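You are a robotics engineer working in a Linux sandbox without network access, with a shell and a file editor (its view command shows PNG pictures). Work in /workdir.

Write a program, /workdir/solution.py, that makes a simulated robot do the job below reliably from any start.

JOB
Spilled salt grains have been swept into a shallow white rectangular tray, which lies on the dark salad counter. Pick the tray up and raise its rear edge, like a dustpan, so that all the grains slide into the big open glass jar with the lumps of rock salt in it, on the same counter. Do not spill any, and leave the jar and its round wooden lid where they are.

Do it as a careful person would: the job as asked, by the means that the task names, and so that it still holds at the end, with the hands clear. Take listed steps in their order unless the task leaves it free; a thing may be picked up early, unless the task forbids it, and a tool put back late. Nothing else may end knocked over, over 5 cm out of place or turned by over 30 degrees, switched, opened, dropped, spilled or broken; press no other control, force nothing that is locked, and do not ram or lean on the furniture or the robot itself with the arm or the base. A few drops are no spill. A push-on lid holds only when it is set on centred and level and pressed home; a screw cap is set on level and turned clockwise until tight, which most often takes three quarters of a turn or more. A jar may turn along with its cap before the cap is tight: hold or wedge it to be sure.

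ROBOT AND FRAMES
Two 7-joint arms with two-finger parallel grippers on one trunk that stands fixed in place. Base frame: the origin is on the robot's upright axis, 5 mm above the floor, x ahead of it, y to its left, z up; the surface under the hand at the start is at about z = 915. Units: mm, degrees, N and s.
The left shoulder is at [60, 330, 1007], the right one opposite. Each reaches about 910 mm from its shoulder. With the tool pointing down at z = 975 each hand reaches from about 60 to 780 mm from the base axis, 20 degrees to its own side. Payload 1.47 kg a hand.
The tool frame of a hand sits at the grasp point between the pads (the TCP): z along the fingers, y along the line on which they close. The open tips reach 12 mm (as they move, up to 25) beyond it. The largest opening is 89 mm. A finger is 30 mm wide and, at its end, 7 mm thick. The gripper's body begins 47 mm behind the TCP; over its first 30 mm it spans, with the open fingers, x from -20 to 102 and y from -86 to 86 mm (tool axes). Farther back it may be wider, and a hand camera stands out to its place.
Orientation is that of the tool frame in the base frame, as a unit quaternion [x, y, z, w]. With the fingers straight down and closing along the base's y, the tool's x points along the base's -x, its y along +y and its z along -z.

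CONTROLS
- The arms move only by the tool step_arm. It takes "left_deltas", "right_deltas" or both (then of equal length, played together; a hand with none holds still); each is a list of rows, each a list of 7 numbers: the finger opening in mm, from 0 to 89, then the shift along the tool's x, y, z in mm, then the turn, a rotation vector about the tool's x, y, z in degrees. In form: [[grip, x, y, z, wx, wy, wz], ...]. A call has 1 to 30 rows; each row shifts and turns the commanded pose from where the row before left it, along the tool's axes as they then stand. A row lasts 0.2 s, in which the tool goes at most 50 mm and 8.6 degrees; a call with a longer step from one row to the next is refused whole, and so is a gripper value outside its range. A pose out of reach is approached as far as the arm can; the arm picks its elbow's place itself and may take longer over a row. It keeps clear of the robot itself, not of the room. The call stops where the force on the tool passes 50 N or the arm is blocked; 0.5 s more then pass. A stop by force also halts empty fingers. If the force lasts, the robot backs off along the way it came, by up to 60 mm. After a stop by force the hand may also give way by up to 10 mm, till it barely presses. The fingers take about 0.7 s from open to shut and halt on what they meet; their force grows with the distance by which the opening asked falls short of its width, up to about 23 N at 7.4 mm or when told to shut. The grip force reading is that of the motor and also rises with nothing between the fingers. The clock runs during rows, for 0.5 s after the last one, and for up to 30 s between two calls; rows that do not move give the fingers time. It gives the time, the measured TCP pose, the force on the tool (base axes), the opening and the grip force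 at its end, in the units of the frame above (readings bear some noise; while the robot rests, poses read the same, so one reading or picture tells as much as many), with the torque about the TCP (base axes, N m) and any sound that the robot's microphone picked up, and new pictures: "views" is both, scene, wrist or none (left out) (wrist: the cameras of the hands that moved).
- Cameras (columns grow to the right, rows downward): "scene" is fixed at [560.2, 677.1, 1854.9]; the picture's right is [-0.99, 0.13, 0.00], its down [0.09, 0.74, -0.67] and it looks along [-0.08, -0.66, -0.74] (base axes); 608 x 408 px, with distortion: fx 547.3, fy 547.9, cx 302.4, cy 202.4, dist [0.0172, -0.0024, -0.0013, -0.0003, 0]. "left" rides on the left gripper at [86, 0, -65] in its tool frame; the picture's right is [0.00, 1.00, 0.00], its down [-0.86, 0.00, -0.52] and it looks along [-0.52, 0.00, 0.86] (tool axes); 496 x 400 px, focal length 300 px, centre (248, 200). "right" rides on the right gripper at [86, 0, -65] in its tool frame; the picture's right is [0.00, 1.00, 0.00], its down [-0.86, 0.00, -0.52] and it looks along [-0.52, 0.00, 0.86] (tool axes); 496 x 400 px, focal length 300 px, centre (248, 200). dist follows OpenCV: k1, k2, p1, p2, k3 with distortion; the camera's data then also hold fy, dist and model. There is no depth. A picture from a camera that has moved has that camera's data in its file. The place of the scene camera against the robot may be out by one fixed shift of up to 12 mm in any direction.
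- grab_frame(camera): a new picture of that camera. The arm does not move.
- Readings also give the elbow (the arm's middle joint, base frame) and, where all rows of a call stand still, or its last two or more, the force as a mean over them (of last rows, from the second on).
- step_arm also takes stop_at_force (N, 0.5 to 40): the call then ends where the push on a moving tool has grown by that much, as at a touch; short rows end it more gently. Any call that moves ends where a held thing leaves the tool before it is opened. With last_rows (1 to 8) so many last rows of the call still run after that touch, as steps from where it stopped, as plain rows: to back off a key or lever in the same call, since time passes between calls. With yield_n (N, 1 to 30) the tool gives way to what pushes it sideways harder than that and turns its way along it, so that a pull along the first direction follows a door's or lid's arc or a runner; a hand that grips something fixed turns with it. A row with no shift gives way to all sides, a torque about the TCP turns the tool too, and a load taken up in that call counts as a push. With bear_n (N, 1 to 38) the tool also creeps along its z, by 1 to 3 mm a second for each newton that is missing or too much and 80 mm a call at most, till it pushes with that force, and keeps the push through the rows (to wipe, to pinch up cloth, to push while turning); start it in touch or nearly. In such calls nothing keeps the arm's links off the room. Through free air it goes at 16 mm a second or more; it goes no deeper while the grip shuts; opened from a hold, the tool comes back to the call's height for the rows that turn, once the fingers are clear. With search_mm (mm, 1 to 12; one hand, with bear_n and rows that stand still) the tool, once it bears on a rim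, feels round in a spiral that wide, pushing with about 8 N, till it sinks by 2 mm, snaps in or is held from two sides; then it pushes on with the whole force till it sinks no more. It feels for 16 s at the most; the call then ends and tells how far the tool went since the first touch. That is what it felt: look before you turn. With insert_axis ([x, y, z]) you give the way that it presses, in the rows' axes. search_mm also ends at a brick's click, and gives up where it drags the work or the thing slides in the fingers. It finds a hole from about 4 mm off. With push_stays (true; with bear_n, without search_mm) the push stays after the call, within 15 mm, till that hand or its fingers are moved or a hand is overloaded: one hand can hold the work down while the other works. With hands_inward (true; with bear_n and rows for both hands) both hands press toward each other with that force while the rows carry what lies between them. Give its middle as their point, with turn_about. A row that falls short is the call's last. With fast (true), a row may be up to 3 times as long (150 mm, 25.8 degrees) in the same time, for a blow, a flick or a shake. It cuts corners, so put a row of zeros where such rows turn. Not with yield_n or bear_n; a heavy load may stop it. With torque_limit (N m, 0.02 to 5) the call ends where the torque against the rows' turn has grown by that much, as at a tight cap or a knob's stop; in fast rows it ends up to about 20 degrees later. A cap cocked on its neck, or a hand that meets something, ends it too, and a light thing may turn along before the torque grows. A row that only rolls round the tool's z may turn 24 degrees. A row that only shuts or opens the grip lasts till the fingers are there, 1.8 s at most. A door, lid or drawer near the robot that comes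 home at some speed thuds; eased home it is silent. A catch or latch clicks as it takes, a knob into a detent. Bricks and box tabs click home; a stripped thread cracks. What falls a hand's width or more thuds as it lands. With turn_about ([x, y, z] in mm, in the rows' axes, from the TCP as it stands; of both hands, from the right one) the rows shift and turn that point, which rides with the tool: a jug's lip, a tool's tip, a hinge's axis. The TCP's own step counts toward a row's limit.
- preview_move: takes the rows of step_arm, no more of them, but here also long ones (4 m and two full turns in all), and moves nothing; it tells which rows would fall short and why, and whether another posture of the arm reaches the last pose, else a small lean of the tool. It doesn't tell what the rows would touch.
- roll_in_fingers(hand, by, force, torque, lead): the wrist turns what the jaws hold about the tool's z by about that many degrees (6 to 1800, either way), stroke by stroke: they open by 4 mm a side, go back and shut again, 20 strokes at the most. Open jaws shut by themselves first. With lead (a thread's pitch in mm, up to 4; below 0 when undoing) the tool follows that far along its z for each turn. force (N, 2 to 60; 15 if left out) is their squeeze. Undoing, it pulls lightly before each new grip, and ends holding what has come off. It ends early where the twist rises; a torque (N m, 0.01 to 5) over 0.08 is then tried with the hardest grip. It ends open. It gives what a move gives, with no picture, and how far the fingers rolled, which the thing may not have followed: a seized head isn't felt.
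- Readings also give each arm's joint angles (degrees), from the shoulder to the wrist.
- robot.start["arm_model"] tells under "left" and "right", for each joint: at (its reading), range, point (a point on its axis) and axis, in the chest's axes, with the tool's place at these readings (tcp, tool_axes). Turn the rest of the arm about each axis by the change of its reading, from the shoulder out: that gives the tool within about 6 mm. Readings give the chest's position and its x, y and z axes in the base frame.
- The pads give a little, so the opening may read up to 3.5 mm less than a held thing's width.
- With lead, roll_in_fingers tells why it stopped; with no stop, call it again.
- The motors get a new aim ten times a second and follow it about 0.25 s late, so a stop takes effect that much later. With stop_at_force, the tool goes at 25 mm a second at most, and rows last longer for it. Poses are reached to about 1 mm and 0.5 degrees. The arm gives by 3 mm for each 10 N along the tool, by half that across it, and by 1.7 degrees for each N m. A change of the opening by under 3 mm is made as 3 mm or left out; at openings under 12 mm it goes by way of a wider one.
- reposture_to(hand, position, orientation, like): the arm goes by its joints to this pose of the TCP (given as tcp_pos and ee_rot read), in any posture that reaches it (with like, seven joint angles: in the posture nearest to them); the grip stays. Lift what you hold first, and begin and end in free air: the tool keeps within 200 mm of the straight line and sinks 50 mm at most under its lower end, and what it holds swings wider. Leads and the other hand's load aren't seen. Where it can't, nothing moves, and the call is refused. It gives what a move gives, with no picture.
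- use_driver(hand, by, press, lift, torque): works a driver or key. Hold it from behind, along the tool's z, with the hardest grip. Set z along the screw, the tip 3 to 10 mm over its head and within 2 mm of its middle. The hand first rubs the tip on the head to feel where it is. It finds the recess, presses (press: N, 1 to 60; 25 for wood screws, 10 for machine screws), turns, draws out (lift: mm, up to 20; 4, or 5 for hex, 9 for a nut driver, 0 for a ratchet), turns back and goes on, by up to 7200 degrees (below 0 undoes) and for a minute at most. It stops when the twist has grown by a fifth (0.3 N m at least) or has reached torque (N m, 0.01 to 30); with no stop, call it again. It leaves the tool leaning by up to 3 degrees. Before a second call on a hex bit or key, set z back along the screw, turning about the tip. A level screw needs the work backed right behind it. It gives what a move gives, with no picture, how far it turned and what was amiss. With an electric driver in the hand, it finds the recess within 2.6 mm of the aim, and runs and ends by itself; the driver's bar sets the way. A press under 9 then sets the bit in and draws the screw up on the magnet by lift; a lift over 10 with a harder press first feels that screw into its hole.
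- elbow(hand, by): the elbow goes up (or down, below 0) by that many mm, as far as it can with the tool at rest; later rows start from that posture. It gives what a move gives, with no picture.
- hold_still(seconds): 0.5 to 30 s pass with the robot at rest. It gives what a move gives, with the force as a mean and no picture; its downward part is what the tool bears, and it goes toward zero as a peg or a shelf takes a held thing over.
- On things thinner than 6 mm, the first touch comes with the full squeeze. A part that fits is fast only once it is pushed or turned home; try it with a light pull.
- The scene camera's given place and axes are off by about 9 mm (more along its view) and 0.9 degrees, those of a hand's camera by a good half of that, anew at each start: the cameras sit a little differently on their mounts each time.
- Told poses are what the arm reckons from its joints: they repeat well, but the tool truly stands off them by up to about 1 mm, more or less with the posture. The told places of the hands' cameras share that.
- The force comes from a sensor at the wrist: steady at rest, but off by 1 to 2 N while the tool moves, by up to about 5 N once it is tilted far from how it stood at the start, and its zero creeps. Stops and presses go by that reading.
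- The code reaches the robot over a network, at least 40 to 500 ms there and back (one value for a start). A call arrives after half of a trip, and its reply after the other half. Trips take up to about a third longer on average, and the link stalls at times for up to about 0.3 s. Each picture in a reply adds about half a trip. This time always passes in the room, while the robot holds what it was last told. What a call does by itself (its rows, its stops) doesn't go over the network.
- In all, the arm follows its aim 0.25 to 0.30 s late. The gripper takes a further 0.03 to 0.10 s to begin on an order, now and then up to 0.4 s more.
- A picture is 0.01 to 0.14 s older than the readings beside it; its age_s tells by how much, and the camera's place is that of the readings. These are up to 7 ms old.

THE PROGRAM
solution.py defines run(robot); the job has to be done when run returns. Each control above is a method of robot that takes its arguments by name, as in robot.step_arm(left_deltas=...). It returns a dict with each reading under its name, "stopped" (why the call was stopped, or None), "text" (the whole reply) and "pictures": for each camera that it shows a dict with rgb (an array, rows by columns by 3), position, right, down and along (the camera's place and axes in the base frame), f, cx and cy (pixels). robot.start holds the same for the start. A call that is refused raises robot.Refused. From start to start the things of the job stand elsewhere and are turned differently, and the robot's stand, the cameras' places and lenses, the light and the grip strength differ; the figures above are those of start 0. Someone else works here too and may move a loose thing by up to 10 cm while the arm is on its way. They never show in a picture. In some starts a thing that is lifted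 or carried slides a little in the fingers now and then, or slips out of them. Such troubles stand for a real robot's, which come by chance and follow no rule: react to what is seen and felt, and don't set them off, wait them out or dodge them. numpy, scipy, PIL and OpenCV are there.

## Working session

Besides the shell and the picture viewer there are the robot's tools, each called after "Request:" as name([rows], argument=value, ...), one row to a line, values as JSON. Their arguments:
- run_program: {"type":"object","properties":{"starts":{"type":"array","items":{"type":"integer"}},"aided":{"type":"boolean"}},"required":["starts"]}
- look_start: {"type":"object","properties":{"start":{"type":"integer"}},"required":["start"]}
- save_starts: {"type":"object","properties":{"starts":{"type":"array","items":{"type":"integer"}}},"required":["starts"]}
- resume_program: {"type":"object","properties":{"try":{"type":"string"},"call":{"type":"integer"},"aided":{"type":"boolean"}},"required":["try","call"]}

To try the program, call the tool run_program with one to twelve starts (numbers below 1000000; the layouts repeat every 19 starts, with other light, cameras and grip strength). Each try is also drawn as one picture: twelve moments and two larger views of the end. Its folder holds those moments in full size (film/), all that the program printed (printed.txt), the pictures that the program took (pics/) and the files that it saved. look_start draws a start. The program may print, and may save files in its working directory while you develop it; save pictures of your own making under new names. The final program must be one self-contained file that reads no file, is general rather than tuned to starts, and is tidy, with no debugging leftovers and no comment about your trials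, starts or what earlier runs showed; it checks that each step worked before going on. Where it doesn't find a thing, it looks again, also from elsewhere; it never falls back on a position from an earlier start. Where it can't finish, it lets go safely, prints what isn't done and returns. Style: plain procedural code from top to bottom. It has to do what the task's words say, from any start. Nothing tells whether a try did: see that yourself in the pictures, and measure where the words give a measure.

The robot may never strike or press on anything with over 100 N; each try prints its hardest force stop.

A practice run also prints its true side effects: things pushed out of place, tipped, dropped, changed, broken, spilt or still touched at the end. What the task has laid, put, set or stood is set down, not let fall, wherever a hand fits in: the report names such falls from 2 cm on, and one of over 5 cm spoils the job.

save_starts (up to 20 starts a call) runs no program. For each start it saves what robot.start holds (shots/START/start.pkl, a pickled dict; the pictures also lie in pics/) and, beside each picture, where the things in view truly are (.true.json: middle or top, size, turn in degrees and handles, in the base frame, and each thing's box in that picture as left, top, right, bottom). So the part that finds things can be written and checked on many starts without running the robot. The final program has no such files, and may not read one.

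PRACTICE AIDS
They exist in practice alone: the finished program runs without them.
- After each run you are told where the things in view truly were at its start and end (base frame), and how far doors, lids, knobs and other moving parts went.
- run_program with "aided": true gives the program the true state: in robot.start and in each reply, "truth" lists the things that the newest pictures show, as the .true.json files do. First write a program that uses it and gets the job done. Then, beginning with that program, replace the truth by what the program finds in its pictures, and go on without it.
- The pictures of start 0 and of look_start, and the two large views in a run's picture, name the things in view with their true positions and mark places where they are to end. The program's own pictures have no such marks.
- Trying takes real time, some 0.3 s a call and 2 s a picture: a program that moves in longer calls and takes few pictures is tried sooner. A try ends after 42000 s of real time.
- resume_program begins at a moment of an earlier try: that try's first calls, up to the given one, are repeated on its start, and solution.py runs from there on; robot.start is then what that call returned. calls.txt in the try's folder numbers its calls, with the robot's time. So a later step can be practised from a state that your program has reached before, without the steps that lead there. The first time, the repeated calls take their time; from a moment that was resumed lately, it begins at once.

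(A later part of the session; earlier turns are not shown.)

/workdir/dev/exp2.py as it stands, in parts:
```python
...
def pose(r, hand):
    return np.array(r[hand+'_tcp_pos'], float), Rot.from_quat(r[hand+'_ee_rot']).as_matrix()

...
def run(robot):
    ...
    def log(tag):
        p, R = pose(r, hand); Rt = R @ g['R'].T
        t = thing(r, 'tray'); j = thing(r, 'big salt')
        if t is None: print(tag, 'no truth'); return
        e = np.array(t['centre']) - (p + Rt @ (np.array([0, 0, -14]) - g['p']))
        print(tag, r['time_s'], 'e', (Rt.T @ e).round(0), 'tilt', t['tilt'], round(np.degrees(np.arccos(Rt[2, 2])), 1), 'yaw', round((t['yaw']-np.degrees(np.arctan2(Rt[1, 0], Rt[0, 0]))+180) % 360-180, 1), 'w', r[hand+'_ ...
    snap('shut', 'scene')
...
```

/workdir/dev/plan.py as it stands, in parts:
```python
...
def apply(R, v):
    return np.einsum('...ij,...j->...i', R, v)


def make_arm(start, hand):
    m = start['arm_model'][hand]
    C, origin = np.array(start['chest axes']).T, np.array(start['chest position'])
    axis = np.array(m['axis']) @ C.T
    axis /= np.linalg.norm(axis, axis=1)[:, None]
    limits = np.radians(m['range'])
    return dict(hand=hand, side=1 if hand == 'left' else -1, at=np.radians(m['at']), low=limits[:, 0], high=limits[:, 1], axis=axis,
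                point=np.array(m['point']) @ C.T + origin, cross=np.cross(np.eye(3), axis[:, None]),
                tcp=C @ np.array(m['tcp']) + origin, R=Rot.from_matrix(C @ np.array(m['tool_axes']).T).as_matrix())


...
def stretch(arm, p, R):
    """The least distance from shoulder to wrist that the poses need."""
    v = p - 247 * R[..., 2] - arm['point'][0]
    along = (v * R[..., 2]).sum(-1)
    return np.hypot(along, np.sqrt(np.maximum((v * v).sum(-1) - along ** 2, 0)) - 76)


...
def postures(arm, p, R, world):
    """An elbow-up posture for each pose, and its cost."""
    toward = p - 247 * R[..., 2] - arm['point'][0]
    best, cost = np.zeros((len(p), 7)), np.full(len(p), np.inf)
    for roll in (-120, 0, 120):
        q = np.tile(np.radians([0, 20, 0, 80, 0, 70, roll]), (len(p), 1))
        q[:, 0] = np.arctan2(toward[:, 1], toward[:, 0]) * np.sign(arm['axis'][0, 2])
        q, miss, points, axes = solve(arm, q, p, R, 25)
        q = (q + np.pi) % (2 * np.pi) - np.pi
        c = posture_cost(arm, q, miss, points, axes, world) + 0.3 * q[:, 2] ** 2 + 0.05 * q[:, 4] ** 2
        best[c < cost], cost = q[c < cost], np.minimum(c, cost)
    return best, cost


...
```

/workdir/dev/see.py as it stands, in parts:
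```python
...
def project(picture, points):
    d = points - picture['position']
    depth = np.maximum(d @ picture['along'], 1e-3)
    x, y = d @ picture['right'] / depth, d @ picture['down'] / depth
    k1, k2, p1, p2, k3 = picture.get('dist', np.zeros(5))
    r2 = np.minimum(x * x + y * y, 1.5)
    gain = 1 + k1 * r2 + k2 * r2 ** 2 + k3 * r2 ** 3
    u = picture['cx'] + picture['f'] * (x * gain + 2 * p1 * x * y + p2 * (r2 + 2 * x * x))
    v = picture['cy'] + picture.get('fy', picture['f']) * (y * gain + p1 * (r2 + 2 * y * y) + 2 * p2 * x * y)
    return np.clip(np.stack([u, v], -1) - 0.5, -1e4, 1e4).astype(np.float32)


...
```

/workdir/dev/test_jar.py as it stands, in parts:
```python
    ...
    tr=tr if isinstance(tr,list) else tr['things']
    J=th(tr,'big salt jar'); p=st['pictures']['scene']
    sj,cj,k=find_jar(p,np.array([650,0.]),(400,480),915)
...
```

```bash
cd /workdir && cat > dev/main.py <<'E'
"""Empty the tray of salt grains into the glass jar, and set the tray back on the counter.

One hand pinches a wall of the tray, carries it over the jar and raises its rear until the grains have run out
over the opposite corner. The other hand stays out of the way and lends its camera to watch the jar.
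Lengths are in mm and angles in degrees (joint angles in radians); a pose is a position p and a rotation matrix R.
"""
import itertools

import cv2
import numpy as np
from scipy.optimize import least_squares
from scipy.spatial.transform import Rotation as Rot

UP = np.array([0.0, 0.0, 1.0])

# The part of the counter that is searched, and its height until that has been measured.
AREA_CENTRE = np.array([650.0, 0.0])
AREA_HALF = (400, 480)
NOMINAL_COUNTER = 915.0

# The tray. Its frame lies in the middle of its rim, with x along its length.
WALL_HALF = np.array([110.0, 85.0])
RIM_HALF = np.array([113.5, 88.5])
RIM_CORNER = 22.0
FLOOR_HALF = (94, 70)
TRAY_HEIGHT = 28.0
WALL_LEAN = np.radians(13.0)
TRAY_POINTS = np.array([[x * RIM_HALF[0], y * RIM_HALF[1], z] for x in np.linspace(-1, 1, 5)
                        for y in np.linspace(-1, 1, 5) for z in (0, -TRAY_HEIGHT)])

# The jar. Its glass hardly shows, so it is found by the lumps of rock salt on its bottom.
JAR_RADIUS = 88.0
JAR_HEIGHT = 175.0
LUMP_RING = 52.0
LUMP_RADIUS = 21.5
LUMP_HEIGHT = 35.0

# The hand, in the tool's frame: shut finger tips, camera, and balls (x, y, z, radius) that enclose its body.
TIP = 24.5
FINGER_HALF = 15.0
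CAMERA = np.array([86.0, 0.0, -65.0])
CAMERA_AXES = np.array([[0, 1, 0], [-0.855, 0, -0.518], [-0.518, 0, 0.855]]).T
HAND_BALLS = np.array([[0, 0, -260, 55], [0, 0, -190, 52], [0, 0, -130, 52], [0, 0, -90, 42], [86, 0, -75, 28],
                       [60, 0, -110, 35], [0, 45, -65, 28], [0, -45, -65, 28]], float)

# The moves.
TRAVEL_HEIGHT = 280.0
OPEN, AJAR, SHUT, WIDE = 44, 14, 0, 89
BITE = 24.0
LIFT = 60.0
CARRY_STEPS = 12
CARRY_TILT = 15.0
FULL_TILT = 120.0
ATTEMPTS = 10


# ---------------------------------------------------------------- geometry

def turn(axis, degrees):
    K, angle = np.cross(np.eye(3), axis), np.radians(np.asarray(degrees))[..., None, None]
    return np.eye(3) + np.sin(angle) * K + (1 - np.cos(angle)) * (K @ K)


def apply(R, v):
    return np.einsum('...ij,...j->...i', R, v)


def unit(v):
    return v / np.linalg.norm(v, axis=-1, keepdims=True)


def circle(count):
    angle = (np.arange(count) + 0.5) * 2 * np.pi / count
    return np.stack([np.cos(angle), np.sin(angle), 0 * angle], 1)


def grid(centre, z, half, step, yaw=0.0):
    x, y = np.meshgrid(np.arange(-half[0], half[0] + 0.1, step), np.arange(-half[1], half[1] + 0.1, step))
    return np.stack([x, y, 0 * x], -1) @ turn(UP, yaw).T + np.append(centre, z)


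# ---------------------------------------------------------------- seeing

def project(picture, points):
    d = points - picture['position']
    depth = np.maximum(d @ picture['along'], 1e-3)
    x, y = d @ picture['right'] / depth, d @ picture['down'] / depth
    k1, k2, p1, p2, k3 = picture.get('dist', np.zeros(5))
    r2 = np.minimum(x * x + y * y, 1.5)
    gain = 1 + k1 * r2 + k2 * r2 ** 2 + k3 * r2 ** 3
    u = picture['cx'] + picture['f'] * (x * gain + 2 * p1 * x * y + p2 * (r2 + 2 * x * x))
    v = picture['cy'] + picture.get('fy', picture['f']) * (y * gain + p1 * (r2 + 2 * y * y) + 2 * p2 * x * y)
    return np.clip(np.stack([u, v], -1) - 0.5, -1e4, 1e4)


def remount(picture, mount):
    """The picture with its camera shifted by mount[:3] and turned by mount[3:], in the camera's own axes."""
    axes = np.array([picture['right'], picture['down'], picture['along']]).T
    right, down, along = (axes @ Rot.from_rotvec(np.radians(mount[3:])).as_matrix()).T
    return dict(picture, position=picture['position'] + axes @ mount[:3], right=right, down=down, along=along)


def brightness(picture, points):
    """What the picture shows at a grid of points; NaN outside the picture."""
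    level = picture['rgb'].astype(np.float32) @ np.float32([0.2, 0.4, 0.4]) + 12
    return cv2.remap(level, np.float32(project(picture, points)), None, cv2.INTER_LINEAR, borderValue=np.nan)


def best_match(picture, centre, z, half, outlines):
    """Where, on the level plane at z, one of the outlines best encloses something bright: score, place, index."""
    step = 2.5
    size = int(max(np.abs(points).max() for points, _ in outlines) / step) + 2
    plane = grid(centre, z, np.array(half) + size * step, step)
    slope = np.nan_to_num(np.gradient(cv2.GaussianBlur(np.log(brightness(picture, plane)), (0, 0), 1.4), step))
    slope = np.float32(slope / (np.hypot(*slope) + 0.015))
    best = (-1, centre, 0)
    for k, (points, normals) in enumerate(outlines):
        columns, rows = np.round(points[:, :2].T / step).astype(int) + size
        kernel = np.zeros((2, 2 * size + 1, 2 * size + 1), np.float32)
        kernel[:, rows, columns] = -normals[:, 1::-1].T / len(points)
        score = sum(cv2.matchTemplate(slope[i], kernel[i], cv2.TM_CCORR) for i in (0, 1))
        _, top, _, (column, row) = cv2.minMaxLoc(score)
        if top > best[0]:
            best = (top, plane[row + size, column + size, :2], k)
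    return best


def rim_outline(yaw, scale):
    """Points on the outer edge of the tray's rim, from its middle, and their outward normals."""
    straight = np.append(RIM_HALF - RIM_CORNER, 0)
    normals = [circle(24)]
    points = [np.sign(normals[0]) * straight + RIM_CORNER * normals[0]]
    for axis, sign in itertools.product((0, 1), (1, -1)):
        along = np.linspace(-1, 1, int(straight[1 - axis] / 2.5))[:, None] * straight * np.eye(3)[1 - axis]
        normals.append(0 * along + sign * np.eye(3)[axis])
        points.append(along + normals[-1] * RIM_HALF[axis])
    return scale * np.vstack(points) @ turn(UP, yaw).T, np.vstack(normals) @ turn(UP, yaw).T


def fit_rim(picture, z, centre, yaw, scale):
    """Draw the rim's outline, on the level plane at z, onto the nearest edges of the picture."""
    for reach in (8, 5, 3, 3):
        offsets = np.arange(-reach - 1, reach + 1.1, 0.25)
        spokes, normals = rim_outline(yaw, scale)
        profile = brightness(picture, (np.append(centre, z) + spokes)[:, None] + offsets[:, None] * normals[:, None])
        inner, outer = profile[:, :-8], profile[:, 8:]
        fall = np.nan_to_num(inner - outer)
        peak = np.maximum(fall - 0.7 * fall.max(1, keepdims=True), 0)
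        shift = peak @ offsets[4:-4] / (peak.sum(1) + 1e-9)
        sharp = (inner > 1.1 * outer).any(1)
        A = np.column_stack([normals[:, :2], np.cross(spokes, normals)[:, 2], (spokes * normals).sum(1)])
        change = np.zeros(4)
        for spread in (reach, reach / 2, 1.5, 1, 1):
            weight = sharp / (1 + ((shift - A @ change) / spread) ** 2) ** 2
            change = np.linalg.solve(A.T * weight @ A + np.diag([0.01, 0.01, 100, 100]), A.T * weight @ shift)
        centre, yaw, scale = centre + change[:2], yaw + np.degrees(change[2]), scale * (1 + change[3])
    return centre, yaw, scale


def find_tray(picture, near, half, world):
    """The tray's place, yaw and apparent scale, or None."""
    z = world['counter'] + TRAY_HEIGHT
    shapes = list(itertools.product(world['yaw'] + np.arange(-90, 90, 3.0), (0.96, 1.0, 1.04, 1.08)))
    score, place, k = best_match(picture, near, z, half, [rim_outline(*shape) for shape in shapes])
    if score > 0.55:
        place, yaw, scale = fit_rim(picture, z, place, *shapes[k])
        return dict(place=place, yaw=yaw, scale=scale, picture=picture)


def tray_in_place(picture, world):
    """Whether as much of the rim as the picture shows fits best where the tray is thought to be."""
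    z = world['counter'] + TRAY_HEIGHT
    here = best_match(picture, world['tray'], z, (5, 5), [rim_outline(world['yaw'] + a, 1) for a in (-2, 0, 2)])[0]
    around = best_match(picture, world['tray'], z, (120, 120),
                        [rim_outline(world['yaw'] + a, 1) for a in range(-90, 90, 4)])[0]
    return here > 0.85 * around


def find_grains(picture, world):
    """The specks on the tray's floor, as a mask whose columns run along the tray's x."""
    floor = np.log(brightness(picture, grid(world['tray'], world['counter'] + 3, FLOOR_HALF, 1.5, world['yaw'])))
    floor = np.nan_to_num(floor, nan=np.nanmedian(floor))
    return np.abs(floor - cv2.medianBlur(floor, 5)) > 0.08


def lump_outline(ray, yaw):
    """The outline that the lumps, five round a sixth, cast along the ray on a level plane."""
    lumps = np.vstack([LUMP_RING * circle(5) @ turn(UP, yaw).T, np.zeros(3)])
    ahead = unit(ray - ray[2] * UP + 1e-6)
    squash = np.eye(3) + (abs(ray[2]) - 1) * np.outer(ahead, ahead)
    normals = np.tile(circle(20), (6, 1))
    points = np.repeat(lumps @ squash, 20, 0) + LUMP_RADIUS * normals
    free = (np.linalg.norm(points[:, None] - lumps @ squash, axis=2) < LUMP_RADIUS + 3).sum(1) == 1
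    return points[free] @ np.linalg.inv(squash), unit(normals[free] @ squash)


def find_jar(picture, near, half, world, least=0.43):
    """The jar's place, or None."""
    z = world['counter'] + LUMP_HEIGHT
    ray = unit(np.append(near, z) - picture['position'])
    score, place, _ = best_match(picture, near, z, half, [lump_outline(ray, yaw) for yaw in range(0, 72, 6)])
    if score > least:
        return dict(place=place)


def fit_mount(sights, z):
    """From sights of the tray from different sides: how the camera sits on its mount, how high the rim is,
    and the worst miss in pixels."""
    def corners(centre, yaw, scale):
        return centre + scale * (np.sign(circle(4)) * np.append(RIM_HALF, 0)) @ turn(UP, yaw).T

    def misses(x):
        model = corners(x[6:9], x[9], 1 + x[10] / 100)
        return np.ravel([project(remount(s['picture'], x[:6]), model)
                         - project(s['picture'], corners(np.append(s['place'], z), s['yaw'], s['scale'])) for s in sights])

    likely = np.array([4, 4, 4, 0.5, 0.5, 0.5, 100, 100, 100, 100, 0.5])
    guess = np.array([0, 0, 0, 0, 0, 0, *sights[0]['place'], z, sights[0]['yaw'], 0])
    x = guess + least_squares(lambda x: np.append(misses(guess + x), x / likely), 0 * guess).x
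    return x[:6], x[8], np.abs(misses(x)).max()


# ---------------------------------------------------------------- the arms' kinematics

def make_arm(start, hand):
    model = start['arm_model'][hand]
    chest, origin = np.array(start['chest axes']).T, np.array(start['chest position'])
    axis = unit(np.array(model['axis']) @ chest.T)
    low, high = np.radians(model['range']).T
    arm = dict(hand=hand, side=1 if hand == 'left' else -1, at=np.radians(model['at']), low=low, high=high, axis=axis,
               point=np.array(model['point']) @ chest.T + origin, tcp=chest @ model['tcp'] + origin,
               R=Rot.from_matrix(chest @ np.array(model['tool_axes']).T).as_matrix(), mount=np.zeros(6), measured=False)
    note(arm, start)
    return arm


def note(arm, reply):
    hand = arm['hand']
    arm['pose'] = np.array(reply[hand + '_tcp_pos'], float), Rot.from_quat(reply[hand + '_ee_rot']).as_matrix()
    arm['width'] = reply[hand + '_grip_width']
    return reply


def forward(arm, q):
    """For each of the postures q: the tool's pose, and a point and the direction of each joint's axis."""
    R, shift, points, axes = np.tile(np.eye(3), (len(q), 1, 1)), np.zeros((len(q), 3)), [], []
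    for k in range(7):
        points.append(R @ arm['point'][k] + shift)
        axes.append(R @ arm['axis'][k])
        R = R @ turn(arm['axis'][k], np.degrees(q[:, k] - arm['at'][k]))
        shift = points[-1] - R @ arm['point'][k]
    return R @ arm['tcp'] + shift, R @ arm['R'], np.stack(points, 1), np.stack(axes, 1)


def solve(arm, q, p, R, rounds):
    """The postures that the least joint motion leads to from q toward the poses, their miss and their joints' axes."""
    for k in range(rounds + 1):
        p_now, R_now, points, axes = forward(arm, q)
        error = np.hstack([(p - p_now) / 300, Rot.from_matrix(R @ R_now.transpose(0, 2, 1)).as_rotvec()])
        if k == rounds:
            return q, 300 * np.linalg.norm(error, axis=1), points, axes
        J = np.concatenate([np.cross(axes, p_now[:, None] - points) / 300, axes], 2)
        step = (J @ np.linalg.solve(J.transpose(0, 2, 1) @ J + 3e-4 * np.eye(6), error[..., None]))[..., 0]
        q = q + step / np.maximum(1, np.abs(step).max(1, keepdims=True) / 0.3)


def stretch(arm, p, R):
    """The least distance from shoulder to wrist that the poses need."""
    v = p - 247 * R[..., 2] - arm['point'][0]
    along = (v * R[..., 2]).sum(-1)
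    return np.hypot(along, np.sqrt(np.maximum((v * v).sum(-1) - along ** 2, 0)) - 76)


def within_reach(arm, p, R):
    """The point p, drawn level toward the shoulder as far as need be."""
    points = p + np.arange(0, 300, 5)[:, None] * unit((arm['point'][0] - p) * (1 - UP))
    return points[np.argmax(stretch(arm, points, R) < 625)]


# ---------------------------------------------------------------- clearances

def box_gap(*outside):
    outside = np.stack(np.broadcast_arrays(*outside))
    return np.linalg.norm(np.maximum(outside, 0), axis=0) + np.minimum(outside.max(0), 0)


def jar_gap(points, world):
    beside = np.linalg.norm(points[..., :2] - world['jar'], axis=-1) - JAR_RADIUS
    return box_gap(beside, points[..., 2] - world['counter'] - JAR_HEIGHT)


def fittings_gap(points, world):
    """The distance from the zones, on both sides of the work area, where the shelf or the dispenser may stand."""
    x, y, z = points[..., 0], np.abs(points[..., 1]), points[..., 2] - world['counter']
    return np.minimum(box_gap(200 - x, 430 - y, z - 190), box_gap(330 - x, 600 - y, z - 480))


def room_gap(arm, points, world):
    """The distance from jar, fittings and counter, and from the robot's mast, other shoulder and parked hand."""
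    x, y, z = points[..., 0], -arm['side'] * points[..., 1], points[..., 2] - world['counter']
    return np.min([jar_gap(points, world), fittings_gap(points, world), z - 30,
                   np.hypot(x + 30, y) - 45, np.hypot(x - 60, y - 330) - 100, box_gap(x - 380, 420 - y)], 0)


def hand_gap(arm, p, R, world):
    balls = p[..., None, :] + apply(R[..., None, :, :], HAND_BALLS[:, :3])
    return np.minimum((room_gap(arm, balls, world) - HAND_BALLS[:, 3]).min(-1), jar_gap(p, world) - 35)


def link_gap(arm, points, axes, world):
    elbow, wrist = points[:, 3], points[:, 5]
    balls = [elbow + f * (wrist - elbow) + s * 70 * axes[:, 3] for f in (0, 0.3) for s in (-1, 1)]
    balls += [elbow + 0.65 * (wrist - elbow)] + [wrist + s * 45 * axes[:, 5] for s in (-1, 1)]
    return room_gap(arm, np.stack(balls, 1), world).min(1) - 60


# ---------------------------------------------------------------- planning

def ramp(value, good, bad):
    """A cost: 0 on the good side, 1 at bad, and steeply more beyond."""
    x = np.maximum((value - good) / (bad - good), 0)
    return x ** 2 + 20 * np.maximum(x - 1, 0)


def posture_cost(arm, q, miss, points, axes, world):
    play, elbow = np.degrees(np.minimum(q - arm['low'], arm['high'] - q).min(1)), np.degrees(q[:, 3])
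    return (ramp(play, 30, 6) + ramp(elbow, 65, 35) + ramp(elbow, 135, 160)
            + ramp(link_gap(arm, points, axes, world), 60, 0) + ramp(miss, 1, 4))


def postures(arm, p, R, world):
    """An elbow-up posture for each pose, and its cost."""
    toward = p - 247 * R[..., 2] - arm['point'][0]
    best, cost = np.zeros((len(p), 7)), np.full(len(p), np.inf)
    for roll in (-120, 0, 120):
        q = np.tile(np.radians([0, 20, 0, 80, 0, 70, roll]), (len(p), 1))
        q[:, 0] = np.arctan2(toward[:, 1], toward[:, 0]) * np.sign(arm['axis'][0, 2])
        q, miss, points, axes = solve(arm, q, p, R, 25)
        q = (q + np.pi) % (2 * np.pi) - np.pi
        c = posture_cost(arm, q, miss, points, axes, world) + 0.3 * q[:, 2] ** 2 + 0.05 * q[:, 4] ** 2
        best[c < cost], cost = q[c < cost], np.minimum(c, cost)
    return best, cost + ramp(hand_gap(arm, p, R, world), 40, 5)


def path_cost(arm, q, p, R, world):
    """Follow paths (path, step, ...) from the postures q, and give the cost of each one's worst step."""
    worst = np.zeros(len(q))
    for k in range(p.shape[1]):
        before = q
        q, miss, points, axes = solve(arm, q, p[:, k], R[:, k], 3)
        jump = np.degrees(np.abs(q - before).max(1))
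        worst = np.maximum(worst, posture_cost(arm, q, miss, points, axes, world) + ramp(jump, 18, 40))
    return worst


def aimed(eye, target, top):
    """Tool poses that put the camera at eye, looking at the target, with its picture's top toward top."""
    along = unit(target - eye)
    right = unit(np.cross(along, top))
    R = Rot.from_matrix(np.stack([right, np.cross(along, right), along], -1) @ CAMERA_AXES.T).as_matrix()
    return eye - R @ CAMERA, R


def viewpoints(arm, place, world):
    """Poses and postures that show a place on the counter: the best first, then ever the one most unlike the others."""
    target = np.append(place, world['counter'] + TRAY_HEIGHT)
    eye = np.repeat(grid(place, 0, (300, 300), 75).reshape(-1, 3), 8, 0) + (world['counter'] + TRAVEL_HEIGHT + 100) * UP
    p, R = aimed(eye, target, np.tile(circle(8), (len(eye) // 8, 1)))
    q, cost = postures(arm, p, R, world)
    cost += ramp(-R[:, 2, 2], 0.8, 0.5) + ramp(np.abs(p[:, 1]), 380, 480)
    aside = np.linalg.norm(eye[:, :2] - place, axis=1)
    looks = np.hstack([R.reshape(-1, 9), (eye - target) / 150])
    chosen = [np.argmin(cost + aside / 200)]
    for _ in range(4):
        unlike = np.linalg.norm(looks[:, None] - looks[chosen], axis=2).min(1)
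        chosen.append(np.argmin(cost + ramp(aside, 170, 300) - unlike))
    return [(p[k], R[k], q[k]) for k in chosen if cost[k] < 4]


def wall_grasps():
    """Pinches of the tray's walls, in the tray's frame. A slanted finger covers less of the wall, and so costs more."""
    grasps = []
    for out, place, slant, flip in itertools.product(([1, 0], [-1, 0], [0, 1], [0, -1]), (-0.5, 0, 0.5),
                                                     (-40, -28, -15, 0, 15, 28, 40), (1, -1)):
        out = np.append(out, 0.0)
        along = np.cross(UP, out)
        rise = np.cos(WALL_LEAN) * UP + np.sin(WALL_LEAN) * out
        a = np.radians(slant)
        z, y = -np.cos(a) * rise - np.sin(a) * along, flip * np.cross(along, rise)
        rim = out * (np.abs(out[:2]) @ WALL_HALF - 2) + along * place * (np.abs(along[:2]) @ WALL_HALF)
        tip = rim - rise * (BITE - FINGER_HALF * abs(np.sin(a)))
        grasps.append(dict(p=tip - TIP * z, R=np.stack([np.cross(y, z), y, z], 1), out=out[:2],
                           cost=0.6 * abs(place) + (slant / 40) ** 2))
    return grasps


def pour_poses(world, corner, yaws, tilts):
    """Poses (yaw, tilt) of the tray as it tips over that corner, which stays above the middle of the jar's mouth."""
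    down = unit(np.append(corner, 0))
    heading = turn(UP, yaws)[:, None]
    R = heading @ turn(np.cross(UP, down), tilts)
    height = JAR_HEIGHT + np.interp(tilts, [15, 45, 75, 100], [55, 36, 16, 10])
    lip = np.append(world['jar'], world['counter']) + height[:, None] * UP - 5 * (heading @ down)
    return lip - R @ np.append(corner * (WALL_HALF - 4), 0), R


def carry_poses(world, corner, swings, rise):
    """Poses (swing, step) of the tray from above its place to the pour. It gains its height over the first part,
    rise, of the way; a rise below 0 means that it does so before it sets off."""
    s = np.linspace(0, 1, CARRY_STEPS + 1)
    start = np.append(world['tray'], world['counter'] + TRAY_HEIGHT + LIFT)
    end = pour_poses(world, corner, world['yaw'] + swings, np.array([CARRY_TILT]))[0]
    c = start + np.interp(s, [max(-rise, 0), 1], [0, 1])[:, None] * (end - start)
    c[..., 2] = start[2] + np.minimum(s / abs(rise), 1) * (end[..., 2] - start[2])
    tilt = turn(np.cross(UP, unit(np.append(corner, 0))), CARRY_TILT * s ** 2)
    return c, turn(UP, world['yaw'] + swings[:, None] * s) @ tilt


def tray_routes(world):
    """Ways for the tray to go to the jar and tip: its centres, its rotations, the corner it tips over, the cost."""
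    swings, tilts = np.arange(-160.0, 161, 16), np.linspace(CARRY_TILT, FULL_TILT, 11)[1:]
    routes = []
    for corner, rise in itertools.product(np.sign(circle(4)[:, :2]), (-0.3, 0.3, 0.6)):
        carry, pour = carry_poses(world, corner, swings, rise), pour_poses(world, corner, world['yaw'] + swings, tilts)
        c, R = (np.concatenate(part, 1) for part in zip(carry, pour))
        points = c[..., None, :] + apply(R[..., None, :, :], TRAY_POINTS)
        from_shoulders = np.hypot(points[..., 0] - 60, np.abs(points[..., 1]) - 330).min((1, 2))
        cost = (ramp(jar_gap(points[:, :CARRY_STEPS + 1], world).min((1, 2)), 25, 12) + ramp(from_shoulders, 220, 130)
                + ramp(fittings_gap(points, world).min((1, 2)), 20, -30)
                + 0.3 * (swings / 120) ** 2 + 0.5 * (corner[0] != world['heap']))
        routes.append((c, R, np.tile(corner, (len(swings), 1)), cost))
    return [np.concatenate(column) for column in zip(*routes)]


def best_plan(arm, world):
    """The cheapest pinch and route for this arm: the tool's pose and posture at the pinch and its path from there."""
    route_c, route_R, corners, route_cost = tray_routes(world)
    grasps = wall_grasps()
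    heading = turn(UP, world['yaw'])
    p = np.append(world['tray'], world['counter'] + TRAY_HEIGHT) + np.array([heading @ g['p'] for g in grasps])
    R = np.array([heading @ g['R'] for g in grasps])
    q, grasp_cost = postures(arm, p, R, world)
    options = []
    for i in np.flatnonzero(grasp_cost < 5):
        g = grasps[i]
        usable = (route_cost < 6) & (corners @ g['out'] < 0)
        path_p, path_R = route_c[usable] + route_R[usable] @ g['p'], route_R[usable] @ g['R']
        cost = (route_cost[usable] + g['cost'] + grasp_cost[i] + 4 * arm['faults'].count(i)
                + ramp(hand_gap(arm, path_p, path_R, world).min(1), 40, 5))
        guess = cost + ramp(stretch(arm, path_p, path_R).max(1), 590, 642)
        options += [(guess[k], cost[k], i, path_p[k], path_R[k]) for k in np.argsort(guess)[:40] if guess[k] < 12]
    if not options:
        return dict(cost=np.inf)
    _, cost, grasp, path_p, path_R = (np.array(column) for column in zip(*sorted(options, key=lambda o: o[0])[:1500]))
    cost += path_cost(arm, q[grasp], path_p, path_R, world)
    k = np.argmin(cost)
    i = grasp[k]
    return dict(cost=cost[k], grasp=i, p=p[i], R=R[i], q=q[i], path=list(zip(path_p[k], path_R[k])))


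# ---------------------------------------------------------------- moving

def rows_along(pose, path, grip, mm, degrees):
    rows = []
    for (p0, R0), (p1, R1) in zip([pose, *path], path):
        w = Rot.from_matrix(R0.T @ R1).as_rotvec()
        count = int(max(np.linalg.norm(p1 - p0) / mm, np.degrees(np.linalg.norm(w)) / degrees)) + 1
        for k in range(count):
            R = R0 @ Rot.from_rotvec(w * k / count).as_matrix()
            rows.append([grip, *(R.T @ (p1 - p0) / count).tolist(), *np.degrees(w / count).tolist()])
    return rows


def go(robot, arm, path, grip, mm=30, degrees=6, **options):
    """Move the tool straight from pose to pose, by at most so much in a row. Tells whether it got there."""
    rows = rows_along(arm['pose'], path, grip, mm, degrees)
    for k in range(0, len(rows), 30):
        if note(arm, robot.step_arm(**{arm['hand'] + '_deltas': rows[k:k + 30]}, **options))['stopped']:
            return False
    return np.linalg.norm(arm['pose'][0] - path[-1][0]) < 6


def travel(robot, arm, p, R, q):
    """Move by the joints, in free air. Tells whether the tool got there."""
    try:
        reply = robot.reposture_to(hand=arm['hand'], position=p.tolist(), like=np.degrees(q).tolist(),
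                                   orientation=Rot.from_matrix(R).as_quat().tolist())
    except robot.Refused:
        return False
    return not note(arm, reply)['stopped']


def set_grip(robot, arm, grip):
    note(arm, robot.step_arm(**{arm['hand'] + '_deltas': [[grip, 0, 0, 0, 0, 0, 0]] * 2}))


def holds_wall(arm):
    return 1.2 < arm['width'] < 8


def way_out(arm, p, R, world):
    """Poses that lead from a pinch at (p, R) back along the fingers and up to the travel height."""
    near = p - 50 * R[:, 2]
    hover = within_reach(arm, near - 60 * R[:, 2] + 50 * UP, R)
    high = within_reach(arm, np.append(hover[:2], max(hover[2], world['counter'] + TRAVEL_HEIGHT)), R)
    return [(near, R), (hover, R), (high, R)]


def park(robot, arm, world):
    """Take the arm out to its own side, with its camera on the jar."""
    eye = np.array([[230, arm['side'] * 600, world['counter'] + 400]])
    p, R = aimed(eye, np.append(world['jar'], world['counter'] + 95), -UP)
    return travel(robot, arm, p[0], R[0], postures(arm, p, R, world)[0][0])


# ---------------------------------------------------------------- looking

def snap(robot, camera):
    return robot.grab_frame(camera=camera)['pictures'][camera]


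def hand_picture(robot, arm):
    return remount(snap(robot, arm['hand']), arm['mount'])


def look_at(robot, arm, find, place, world):
    """Look for a thing round a place, and from another side if it doesn't show."""
    for view in viewpoints(arm, place, world)[:3]:
        sight = travel(robot, arm, *view) and find(hand_picture(robot, arm), place, (180, 180), world)
        if sight:
            return sight


def seek(robot, arm, find, place, world):
    """A close sight of a thing: at its place, else where the scene camera now has it, else anywhere on the counter."""
    sight = look_at(robot, arm, find, place, world)
    if not sight:
        hint = find(snap(robot, 'scene'), AREA_CENTRE, AREA_HALF, world)
        sweep = grid(AREA_CENTRE, 0, (200, 300), 200).reshape(-1, 3)[:, :2]
        for place in ([hint['place']] if hint else []) + list(sweep):
            sight = look_at(robot, arm, find, place, world)
            if sight:
                break
    if sight and np.linalg.norm(sight['place'] - place) > 90:
        return look_at(robot, arm, find, sight['place'], world)
    return sight


def measure_mount(robot, arm, world):
    """Look at the tray from several sides, to learn how the hand's camera sits and how high the counter is."""
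    sights = [travel(robot, arm, *view) and find_tray(snap(robot, arm['hand']), world['tray'], (130, 130), world)
              for view in viewpoints(arm, world['tray'], world)[::-1]]
    sights = [sight for sight in sights if sight]
    if len(sights) >= 3:
        mount, rim, miss = fit_mount(sights, world['counter'] + TRAY_HEIGHT)
        if miss < 4:
            arm.update(mount=mount, measured=True)
            world['counter'] = rim - TRAY_HEIGHT


def jar_in_place(robot, watcher, world):
    """Whether the scene camera or the parked hand's camera sees the jar where that camera saw it before."""
    sights = {camera: find_jar(snap(robot, camera), world['jar'], (80, 80), world, least=0.35)
              for camera in ('scene', watcher['hand'])}
    now, before = {camera: sight['place'] for camera, sight in sights.items() if sight}, world['jar_seen']
    if before and not any(np.linalg.norm(now[camera] - before[camera]) < 12 for camera in now if camera in before):
        return False
    world['jar_seen'] = {**now, **before}
    return True


# ---------------------------------------------------------------- the job

def approach(robot, arm, watcher, plan, world):
    """Bring the open fingers down astride the tray's wall. Gives None, or what went wrong."""
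    p, R = plan['p'], plan['R']
    near, hover, high = way_out(arm, p, R, world)
    q = plan['q'][None]
    for point, _ in (near, hover, high):
        q = solve(arm, q, point[None], R[None], 8)[0]
    if not (travel(robot, arm, *high, q[0]) and go(robot, arm, [hover], OPEN)):
        arm['faults'].append(plan['grasp'])
        return 'the arm did not get to the tray'
    rows = rows_along(arm['pose'], [near, (p, R), *plan['path']], OPEN, 1000, 180)
    if 'every row is in reach' not in robot.preview_move(**{arm['hand'] + '_deltas': rows})['text']:
        arm['faults'].append(plan['grasp'])
        return 'the pour would be out of reach'
    if not jar_in_place(robot, watcher, world):
        return 'the jar is not seen in its place'
    if not (tray_in_place(hand_picture(robot, arm), world) and go(robot, arm, [near], OPEN, mm=20)
            and tray_in_place(hand_picture(robot, arm), world)):
        return 'the tray is not seen in its place'
    if not go(robot, arm, [(p - 9 * R[:, 2], R)], OPEN, mm=5, stop_at_force=5):
        return 'the fingers met something on their way down'


def pinch(robot, arm, plan):
    """Take the wall as deep as the counter allows. Gives None, or what went wrong."""
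    p, R = plan['p'], plan['R']
    set_grip(robot, arm, AJAR)
    go(robot, arm, [(p + 2 * R[:, 2], R)], AJAR, mm=1.5, stop_at_force=3)
    go(robot, arm, [(arm['pose'][0] - 2 * R[:, 2], R)], AJAR)
    set_grip(robot, arm, SHUT)
    if not holds_wall(arm) or np.linalg.norm(arm['pose'][0] - p) > 7:
        return 'the fingers did not get hold of the wall'


def carry_and_pour(robot, arm, watcher, plan, world):
    """Lift the tray, carry it over the jar and tip it. Gives None, or what went wrong."""
    path, half = plan['path'], CARRY_STEPS // 2
    carry = [(path[:1], 10), (path[1:half], 20), (path[half:CARRY_STEPS + 1], 20)]
    pour = [(path[CARRY_STEPS + 1:CARRY_STEPS + 4], 2), (path[CARRY_STEPS + 4:], 1)]
    for leg, mm in carry:
        if not (go(robot, arm, leg, SHUT, mm=mm, degrees=4) and holds_wall(arm)):
            return 'the tray was not carried to the jar'
        if not jar_in_place(robot, watcher, world):
            return 'the jar is not seen in its place'
    for leg, degrees in pour:
        if not (go(robot, arm, leg, SHUT, degrees=degrees) and holds_wall(arm)):
            return 'the tray was not tipped all the way'
    note(arm, robot.hold_still(seconds=1.5))


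def put_back(robot, arm, plan):
    """Retrace the path, and lower the tray until the counter takes it."""
    p, R = arm['pose']
    path = [(plan['p'], plan['R']), *plan['path']]
    k = np.argmin([np.linalg.norm(p - p1) + 100 * np.linalg.norm(R - R1) for p1, R1 in path])
    if k > 0:
        go(robot, arm, path[k:0:-1] + [(plan['p'] + 25 * UP, plan['R'])], SHUT)
    if holds_wall(arm) and np.linalg.norm(arm['pose'][0] - plan['p']) < 35:
        go(robot, arm, [(plan['p'] - 4 * UP, plan['R'])], SHUT, mm=2, stop_at_force=3)


def let_go(robot, arm, world):
    """Open the fingers and take the hand up and away."""
    p, R = arm['pose']
    if p[2] < world['counter'] + 55:
        if arm['width'] < AJAR:
            set_grip(robot, arm, AJAR)
        go(robot, arm, [(p - 9 * R[:, 2], R)], max(AJAR, round(arm['width'])), mm=5)
        set_grip(robot, arm, OPEN)
        go(robot, arm, way_out(arm, p, R, world), OPEN)
    elif p[2] < world['counter'] + TRAVEL_HEIGHT - 10:
        go(robot, arm, [(within_reach(arm, np.append(p[:2], world['counter'] + TRAVEL_HEIGHT), R), R)], OPEN)
    set_grip(robot, arm, WIDE)


def empty_tray(robot, arm, watcher, world):
    """Look, pick up, pour and put back until the tray is seen to be empty. Gives None, or what went wrong last."""
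    problem = None
    for attempt in range(ATTEMPTS + 1):
        if not park(robot, watcher, world):
            return 'the spare arm could not be moved out of the way'
        sight = seek(robot, arm, find_tray, world['tray'], world)
        if sight and not arm['measured']:
            world.update(tray=sight['place'], yaw=sight['yaw'])
            measure_mount(robot, arm, world)
            sight = seek(robot, arm, find_tray, world['tray'], world)
        if not sight:
            return 'the tray was not found'
        world.update(tray=sight['place'], yaw=sight['yaw'])

        grains = find_grains(sight['picture'], world)
        if world['pours'] and grains.sum() < 12:
            return None
        if attempt == ATTEMPTS or world['pours'] == 3:
            return problem or 'some grains are left in the tray'
        world['heap'] = 1 if grains[:, grains.shape[1] // 2:].sum() > grains.sum() / 2 else -1

        sight = seek(robot, arm, find_jar, world['jar'], world)
        if not sight:
            return 'the jar was not found'
        world.update(jar=sight['place'], jar_seen={})
        jar_in_place(robot, watcher, world)

        plan = best_plan(arm, world)
        if plan['cost'] > 3 and best_plan(watcher, world)['cost'] < plan['cost'] - 1.5:
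            arm, watcher = watcher, arm
            continue
        if plan['cost'] > 15:
            return 'neither arm can take the tray to the jar'

        problem = (approach(robot, arm, watcher, plan, world) or pinch(robot, arm, plan)
                   or carry_and_pour(robot, arm, watcher, plan, world))
        if problem:
            print('Starting over:', problem)
        else:
            world['pours'] += 1
        if holds_wall(arm):
            put_back(robot, arm, plan)
        let_go(robot, arm, world)


def run(robot):
    world = dict(counter=NOMINAL_COUNTER, tray=AREA_CENTRE - [0, 150], yaw=0.0, heap=0, jar=AREA_CENTRE + [0, 150], pours=0)
    scene = robot.start['pictures']['scene']
    tray, jar = find_tray(scene, AREA_CENTRE, AREA_HALF, world), find_jar(scene, AREA_CENTRE, AREA_HALF, world, least=0.3)
    if tray:
        world.update(tray=tray['place'], yaw=tray['yaw'])
    if jar:
        world.update(jar=jar['place'])
    arms = [dict(make_arm(robot.start, hand), faults=[]) for hand in ('left', 'right')]
    arm, watcher = sorted(arms, key=lambda arm: best_plan(arm, world)['cost'])
    problem = empty_tray(robot, arm, watcher, world)
    print('Not done: ' + problem if problem else 'The grains are in the jar, and the empty tray lies on the counter.')
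E
cat > dev/test_main.py <<'E'
import pickle,json,glob,sys,time
exec(open('dev/main.py').read())
def th(tr,n):
    t=[t for t in tr if n in t['name']]; return t[0] if t else None
G=list(itertools.product(('+x','-x','+y','-y'), (-0.5, 0, 0.5),(-40, -28, -15, 0, 15, 28, 40), (1, -1)))
for s in range(19):
    st=pickle.load(open(f'shots/{s}/start.pkl','rb'))
    tr=json.load(open(f'shots/{s}/pics/000_scene.true.json'))
    tr=tr if isinstance(tr,list) else tr['things']
    T,J=th(tr,'tray'),th(tr,'big salt jar')
    world=dict(counter=915.,yaw=0.)
    t0=time.time()
    a=find_tray(st['pictures']['scene'],AREA_CENTRE,AREA_HALF,world); b=find_jar(st['pictures']['scene'],AREA_CENTRE,AREA_HALF,world,0.3)
    t1=time.time()
    world=dict(counter=T['foot_top_z'][0],tray=np.array(T['centre'][:2]),yaw=T['yaw'],jar=np.array(J['centre'][:2]),heap=-1)
    out=[]
    for h in('left','right'):
        arm=dict(make_arm(st,h),faults=[]); P=best_plan(arm,world)
        out.append('%s %.1f %s v%d/%d'%(h[0],P['cost'],G[P['grasp']] if 'grasp' in P else '',len(viewpoints(arm,world['tray'],world)),len(viewpoints(arm,world['jar'],world))))
    print(s,(a['place']-world['tray']).round(),round((a['yaw']-T['yaw']+90)%180-90,1),(b['place']-world['jar']).round(),'|',*out,'t %.1f %.1f'%(t1-t0,time.time()-t1))
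eye=np.array([[230,600,1315.]]); print(aimed(eye,np.array([600,0,1010.]),-UP))
P=pickle.load(open('runs/008_start19/pics.pkl','rb')); print(P[1][2]['position'],P[1][2]['down'],P[1][4]['right_tcp_pos'],P[1][4]['left_tcp_pos'])
P=pickle.load(open('runs/008_start34/pics.pkl','rb')); print(P[1][2]['position'],P[1][2]['down'],P[1][4]['right_tcp_pos'],P[1][4]['left_tcp_pos'])
E
python3 dev/test_main.py
```

```text
0 [ 15. -14.] -0.7 [10. -9.] | l 0.6 ('-y', 0, 0, 1) v5/5 r 0.8 ('+x', 0, 0, -1) v5/5 t 0.6 1.3
1 [11.  9.] -0.3 [ 9. 12.] | l 3.8 ('+y', -0.5, -40, 1) v5/5 r 3.0 ('-x', 0, -40, 1) v5/5 t 0.6 1.0
2 [11. 29.] -0.1 [-3. 14.] | l 0.5 ('-y', 0, -15, 1) v5/5 r 27.3 ('-x', 0.5, 40, -1) v5/5 t 0.5 1.2
3 [-11.   7.] 0.4 [-19.   8.] | l 2.0 ('-y', 0, 15, -1) v5/5 r 1.4 ('+x', 0.5, 28, -1) v5/5 t 0.6 1.0
4 [-25.  10.] 1.1 [-52.  -4.] | l 0.7 ('+x', 0.5, 15, -1) v5/5 r 3.3 ('+x', 0, 40, -1) v5/5 t 0.5 1.2
5 [17. 30.] 0.2 [ 2. 26.] | l 1.5 ('+y', 0, -15, 1) v5/5 r inf  v5/5 t 0.6 1.1
6 [-18. -24.] 0.0 [-20. -22.] | l 0.6 ('+y', 0, 0, -1) v5/5 r 2.4 ('-y', 0, -40, 1) v5/5 t 0.6 1.4
7 [8. 8.] 1.0 [ 6. -6.] | l 0.7 ('+y', 0, 15, -1) v5/5 r 1.6 ('-x', 0, -15, 1) v5/5 t 0.6 1.6
8 [33.  0.] 0.7 [22.  0.] | l 1.1 ('+x', 0, 28, -1) v5/5 r 2.5 ('+x', -0.5, -40, 1) v5/5 t 0.6 1.8
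9 [4. 9.] 0.1 [9. 3.] | l inf  v5/5 r 2.5 ('+y', -0.5, -40, 1) v5/5 t 0.6 1.5
10 [-13.  10.] 0.1 [-16.  11.] | l 2.3 ('+x', 0.5, 40, -1) v5/5 r 2.3 ('+x', 0.5, 40, -1) v5/5 t 0.6 1.4
11 [-8. 17.] 0.2 [-11.  16.] | l 0.9 ('-x', 0, -15, 1) v5/5 r 32.0 ('-x', 0.5, 15, -1) v5/5 t 0.6 1.2
12 [-2. 15.] 0.1 [-10.  24.] | l 0.9 ('-y', 0, 15, -1) v5/5 r 0.9 ('-y', 0, 15, -1) v5/5 t 0.6 1.7
13 [-27.  58.] 0.2 [-42.  54.] | l 0.9 ('+x', 0, 28, -1) v5/5 r 41.7 ('+y', 0.5, 40, -1) v5/5 t 0.6 1.1
14 [-0. -3.] -0.2 [-5. -2.] | l inf  v5/5 r 0.9 ('-y', -0.5, -15, 1) v5/5 t 0.6 1.3
15 [ -2. -17.] 0.6 [  0. -12.] | l 2.8 ('+x', 0.5, 40, -1) v5/5 r 2.6 ('-x', -0.5, -40, 1) v5/5 t 0.6 1.5
16 [18. -1.] 0.4 [18. -2.] | l inf  v5/5 r 1.9 ('+x', -0.5, -28, 1) v5/5 t 0.6 1.7
17 [-14. -19.] -0.1 [ -4. -26.] | l inf  v5/5 r 3.3 ('-x', -0.5, -40, 1) v5/5 t 0.6 1.3
18 [-20. -28.] 0.0 [ -9. -28.] | l 1.3 ('-x', 0.5, 15, -1) v5/5 r 1.3 ('+x', -0.5, -28, 1) v5/5 t 0.5 1.4
(array([[ 286.55880581,  508.28301761, 1311.82248111]]), array([[[-4.27886339e-01,  8.51170870e-01,  3.04008933e-01],
        [ 6.93869739e-01,  5.24888703e-01, -4.92987459e-01],
        [-5.79187419e-01, -2.77555756e-17, -8.15194414e-01]]]))
[ 232.2 -633.4 1343.6] [0.1082 0.3941 0.9127] [260.4, -530.2, 1340.0] [394.1, 116.5, 1204.9]
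[ 182.4  603.  1333.4] [ 0.2297 -0.2164  0.9489] [754.0, -84.5, 1214.3] [260.1, 530.0, 1339.8]
```

```bash
cd /workdir && sed -i "s/eye = np.array(\[\[230, arm\['side'\] \* 600, world\['counter'\] + 400\]\])/eye = np.array([[210, arm['side'] * 620, world['counter'] + 425]])/" dev/main.py && cat > dev/wrap.py <<'E'


# ======== development wrapper
import pickle, time
_S = dict(truth=None, pics=[], ref=None, last=None, t=0)
def _th(n):
    t = [t for t in (_S['truth'] or []) if n in t['name']]
    return t[0] if t else None
class _Proxy:
    def __init__(s, robot):
        s.robot, s.start, s.Refused = robot, robot.start, robot.Refused
        _S['truth'] = robot.start.get('truth')
    def __getattr__(s, name):
        def call(**kw):
            try:
                r = getattr(s.robot, name)(**kw)
            except s.Refused as e:
                print('  REFUSED', name, str(e)[:200]); raise
            if r.get('truth'):
                old = {t['name']: t for t in _S['truth'] or []}
                for t in r['truth']:
                    o = old.get(t['name'])
                    if o and 'centre' in t and np.linalg.norm(np.subtract(o['centre'], t['centre'])) > 5 and not ('tray' in t['name'] and _S['ref'] is not None):
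                        print('  TRUE MOVE', _S['t'], name, t['name'], o['centre'], t['centre'], o.get('yaw'), t.get('yaw'))
                    old[t['name']] = t
                _S['truth'] = list(old.values())
            _S['t'] = r.get('time_s', _S['t'])
            if name == 'preview_move' and 'every row' not in r['text']: print('  PREVIEW', r['text'][:400])
            if r.get('stopped') and 'as much as was asked' not in r['stopped']: print('  STOP', _S['t'], r['stopped'][:90])
            if name in ('step_arm', 'reposture_to', 'hold_still'):
                _S['last'] = {k: v for k, v in r.items() if k not in ('pictures', 'truth')}
                if 'out of reach' in r['text']: print('  REACH', [l for l in r['text'].split('\n') if 'reach' in l][0][:200])
            if name == 'grab_frame':
                _S['pics'].append((_S.get('tag'), kw['camera'], r['pictures'][kw['camera']], _S['truth'], _S['last']))
            if name == 'step_arm':
                hand = 'left' if 'left_deltas' in kw else 'right'
                T = _th('tray'); w = r[hand + '_grip_width']
                if kw[hand + '_deltas'][0][0] == 0 and T:
                    p, R = np.array(r[hand + '_tcp_pos']), Rot.from_quat(r[hand + '_ee_rot']).as_matrix()
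                    c = R.T @ (T['centre'] - p)
                    if _S['ref'] is None: _S['ref'] = c; _S['prev'] = c; _S['upv'] = R.T @ UP; print('  shut w', w, r[hand + '_grip_force'])
                    tilt = np.degrees(np.arccos(np.clip((R @ _S['upv'])[2], -1, 1)))
                    if np.linalg.norm(c - _S['prev']) > 2.5 or w < 1.2:
                        print('  slide t', _S['t'], (c - _S['ref']).round(), 'tilt', T['tilt'], round(tilt), 'h', round(p[2] - _S['counter']), 'w', w); _S['prev'] = c
                        if w > 1.2:
                            f = s.robot.grab_frame(camera=hand); _S['pics'].append(('slid', hand, f['pictures'][hand], _S['truth'], _S['last']))
                elif kw[hand + '_deltas'][0][0] > 0: _S['ref'] = None
            return r
        return call
def _hook(name, after):
    f = globals()[name]
    def g(*a, **k):
        _S['tag'] = name
        out = f(*a, **k); after(out, *a); return out
    globals()[name] = g
def _seek(out, robot, arm, find, place, world):
    T = _th('tray' if find is find_tray else 'big salt')
    if out and T:
        print('seek', find.__name__, arm['hand'], (out['place'] - T['centre'][:2]).round(1), 'yaw %.1f scale %.3f' % ((out['yaw'] - T['yaw'] + 90) % 180 - 90, out['scale']) if 'yaw' in out else '', 't', _S['t'])
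    else: print('seek', find.__name__, out and out['place'].round(1))
_hook('seek', _seek)
_hook('fit_mount', lambda out, sights, z: print('mount', out[0].round(1), 'n', len(sights), 'miss %.1f' % out[2], 'z err', round(out[1] - 28 - _S['counter'], 1)))
_hook('measure_mount', lambda *a: None)
_hook('find_grains', lambda out, *a: print('grains', out.sum()))
_G = list(itertools.product(('+x', '-x', '+y', '-y'), (-0.5, 0, 0.5), (-40, -28, -15, 0, 15, 28, 40), (1, -1)))
_hook('best_plan', lambda out, arm, world: print('plan', arm['hand'], round(out['cost'], 1), _G[out['grasp']] if 'grasp' in out else ''))
_hook('jar_in_place', lambda out, robot, watcher, world: (not out or len(world['jar_seen']) < 2) and print('jar_in_place', out, list(world['jar_seen'])))
_hook('approach', lambda *a: None)
def _pinch(out, robot, arm, plan):
    print('pinch', (plan['R'].T @ (arm['pose'][0] - plan['p'])).round(1), _S['last'][arm['hand'] + '_wrist_force'], 't', _S['t'])
    _S['tag'] = 'shut'; robot.grab_frame(camera=arm['hand'])
_hook('pinch', _pinch)
_hook('carry_and_pour', lambda *a: None)
_hook('put_back', lambda out, robot, arm, plan: print('down', (arm['pose'][0] - plan['p']).round(1), 't', _S['t']))
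_run = run
def run(robot):
    proxy = _Proxy(robot)
    _S['counter'] = _th('tray')['foot_top_z'][0] if _th('tray') else 920
    try:
        _run(proxy)
    finally:
        pickle.dump(_S['pics'], open('pics.pkl', 'wb'))
E
cat dev/main.py dev/wrap.py > solution.py && python3 -c "import solution"
```

```text
(no output)
```

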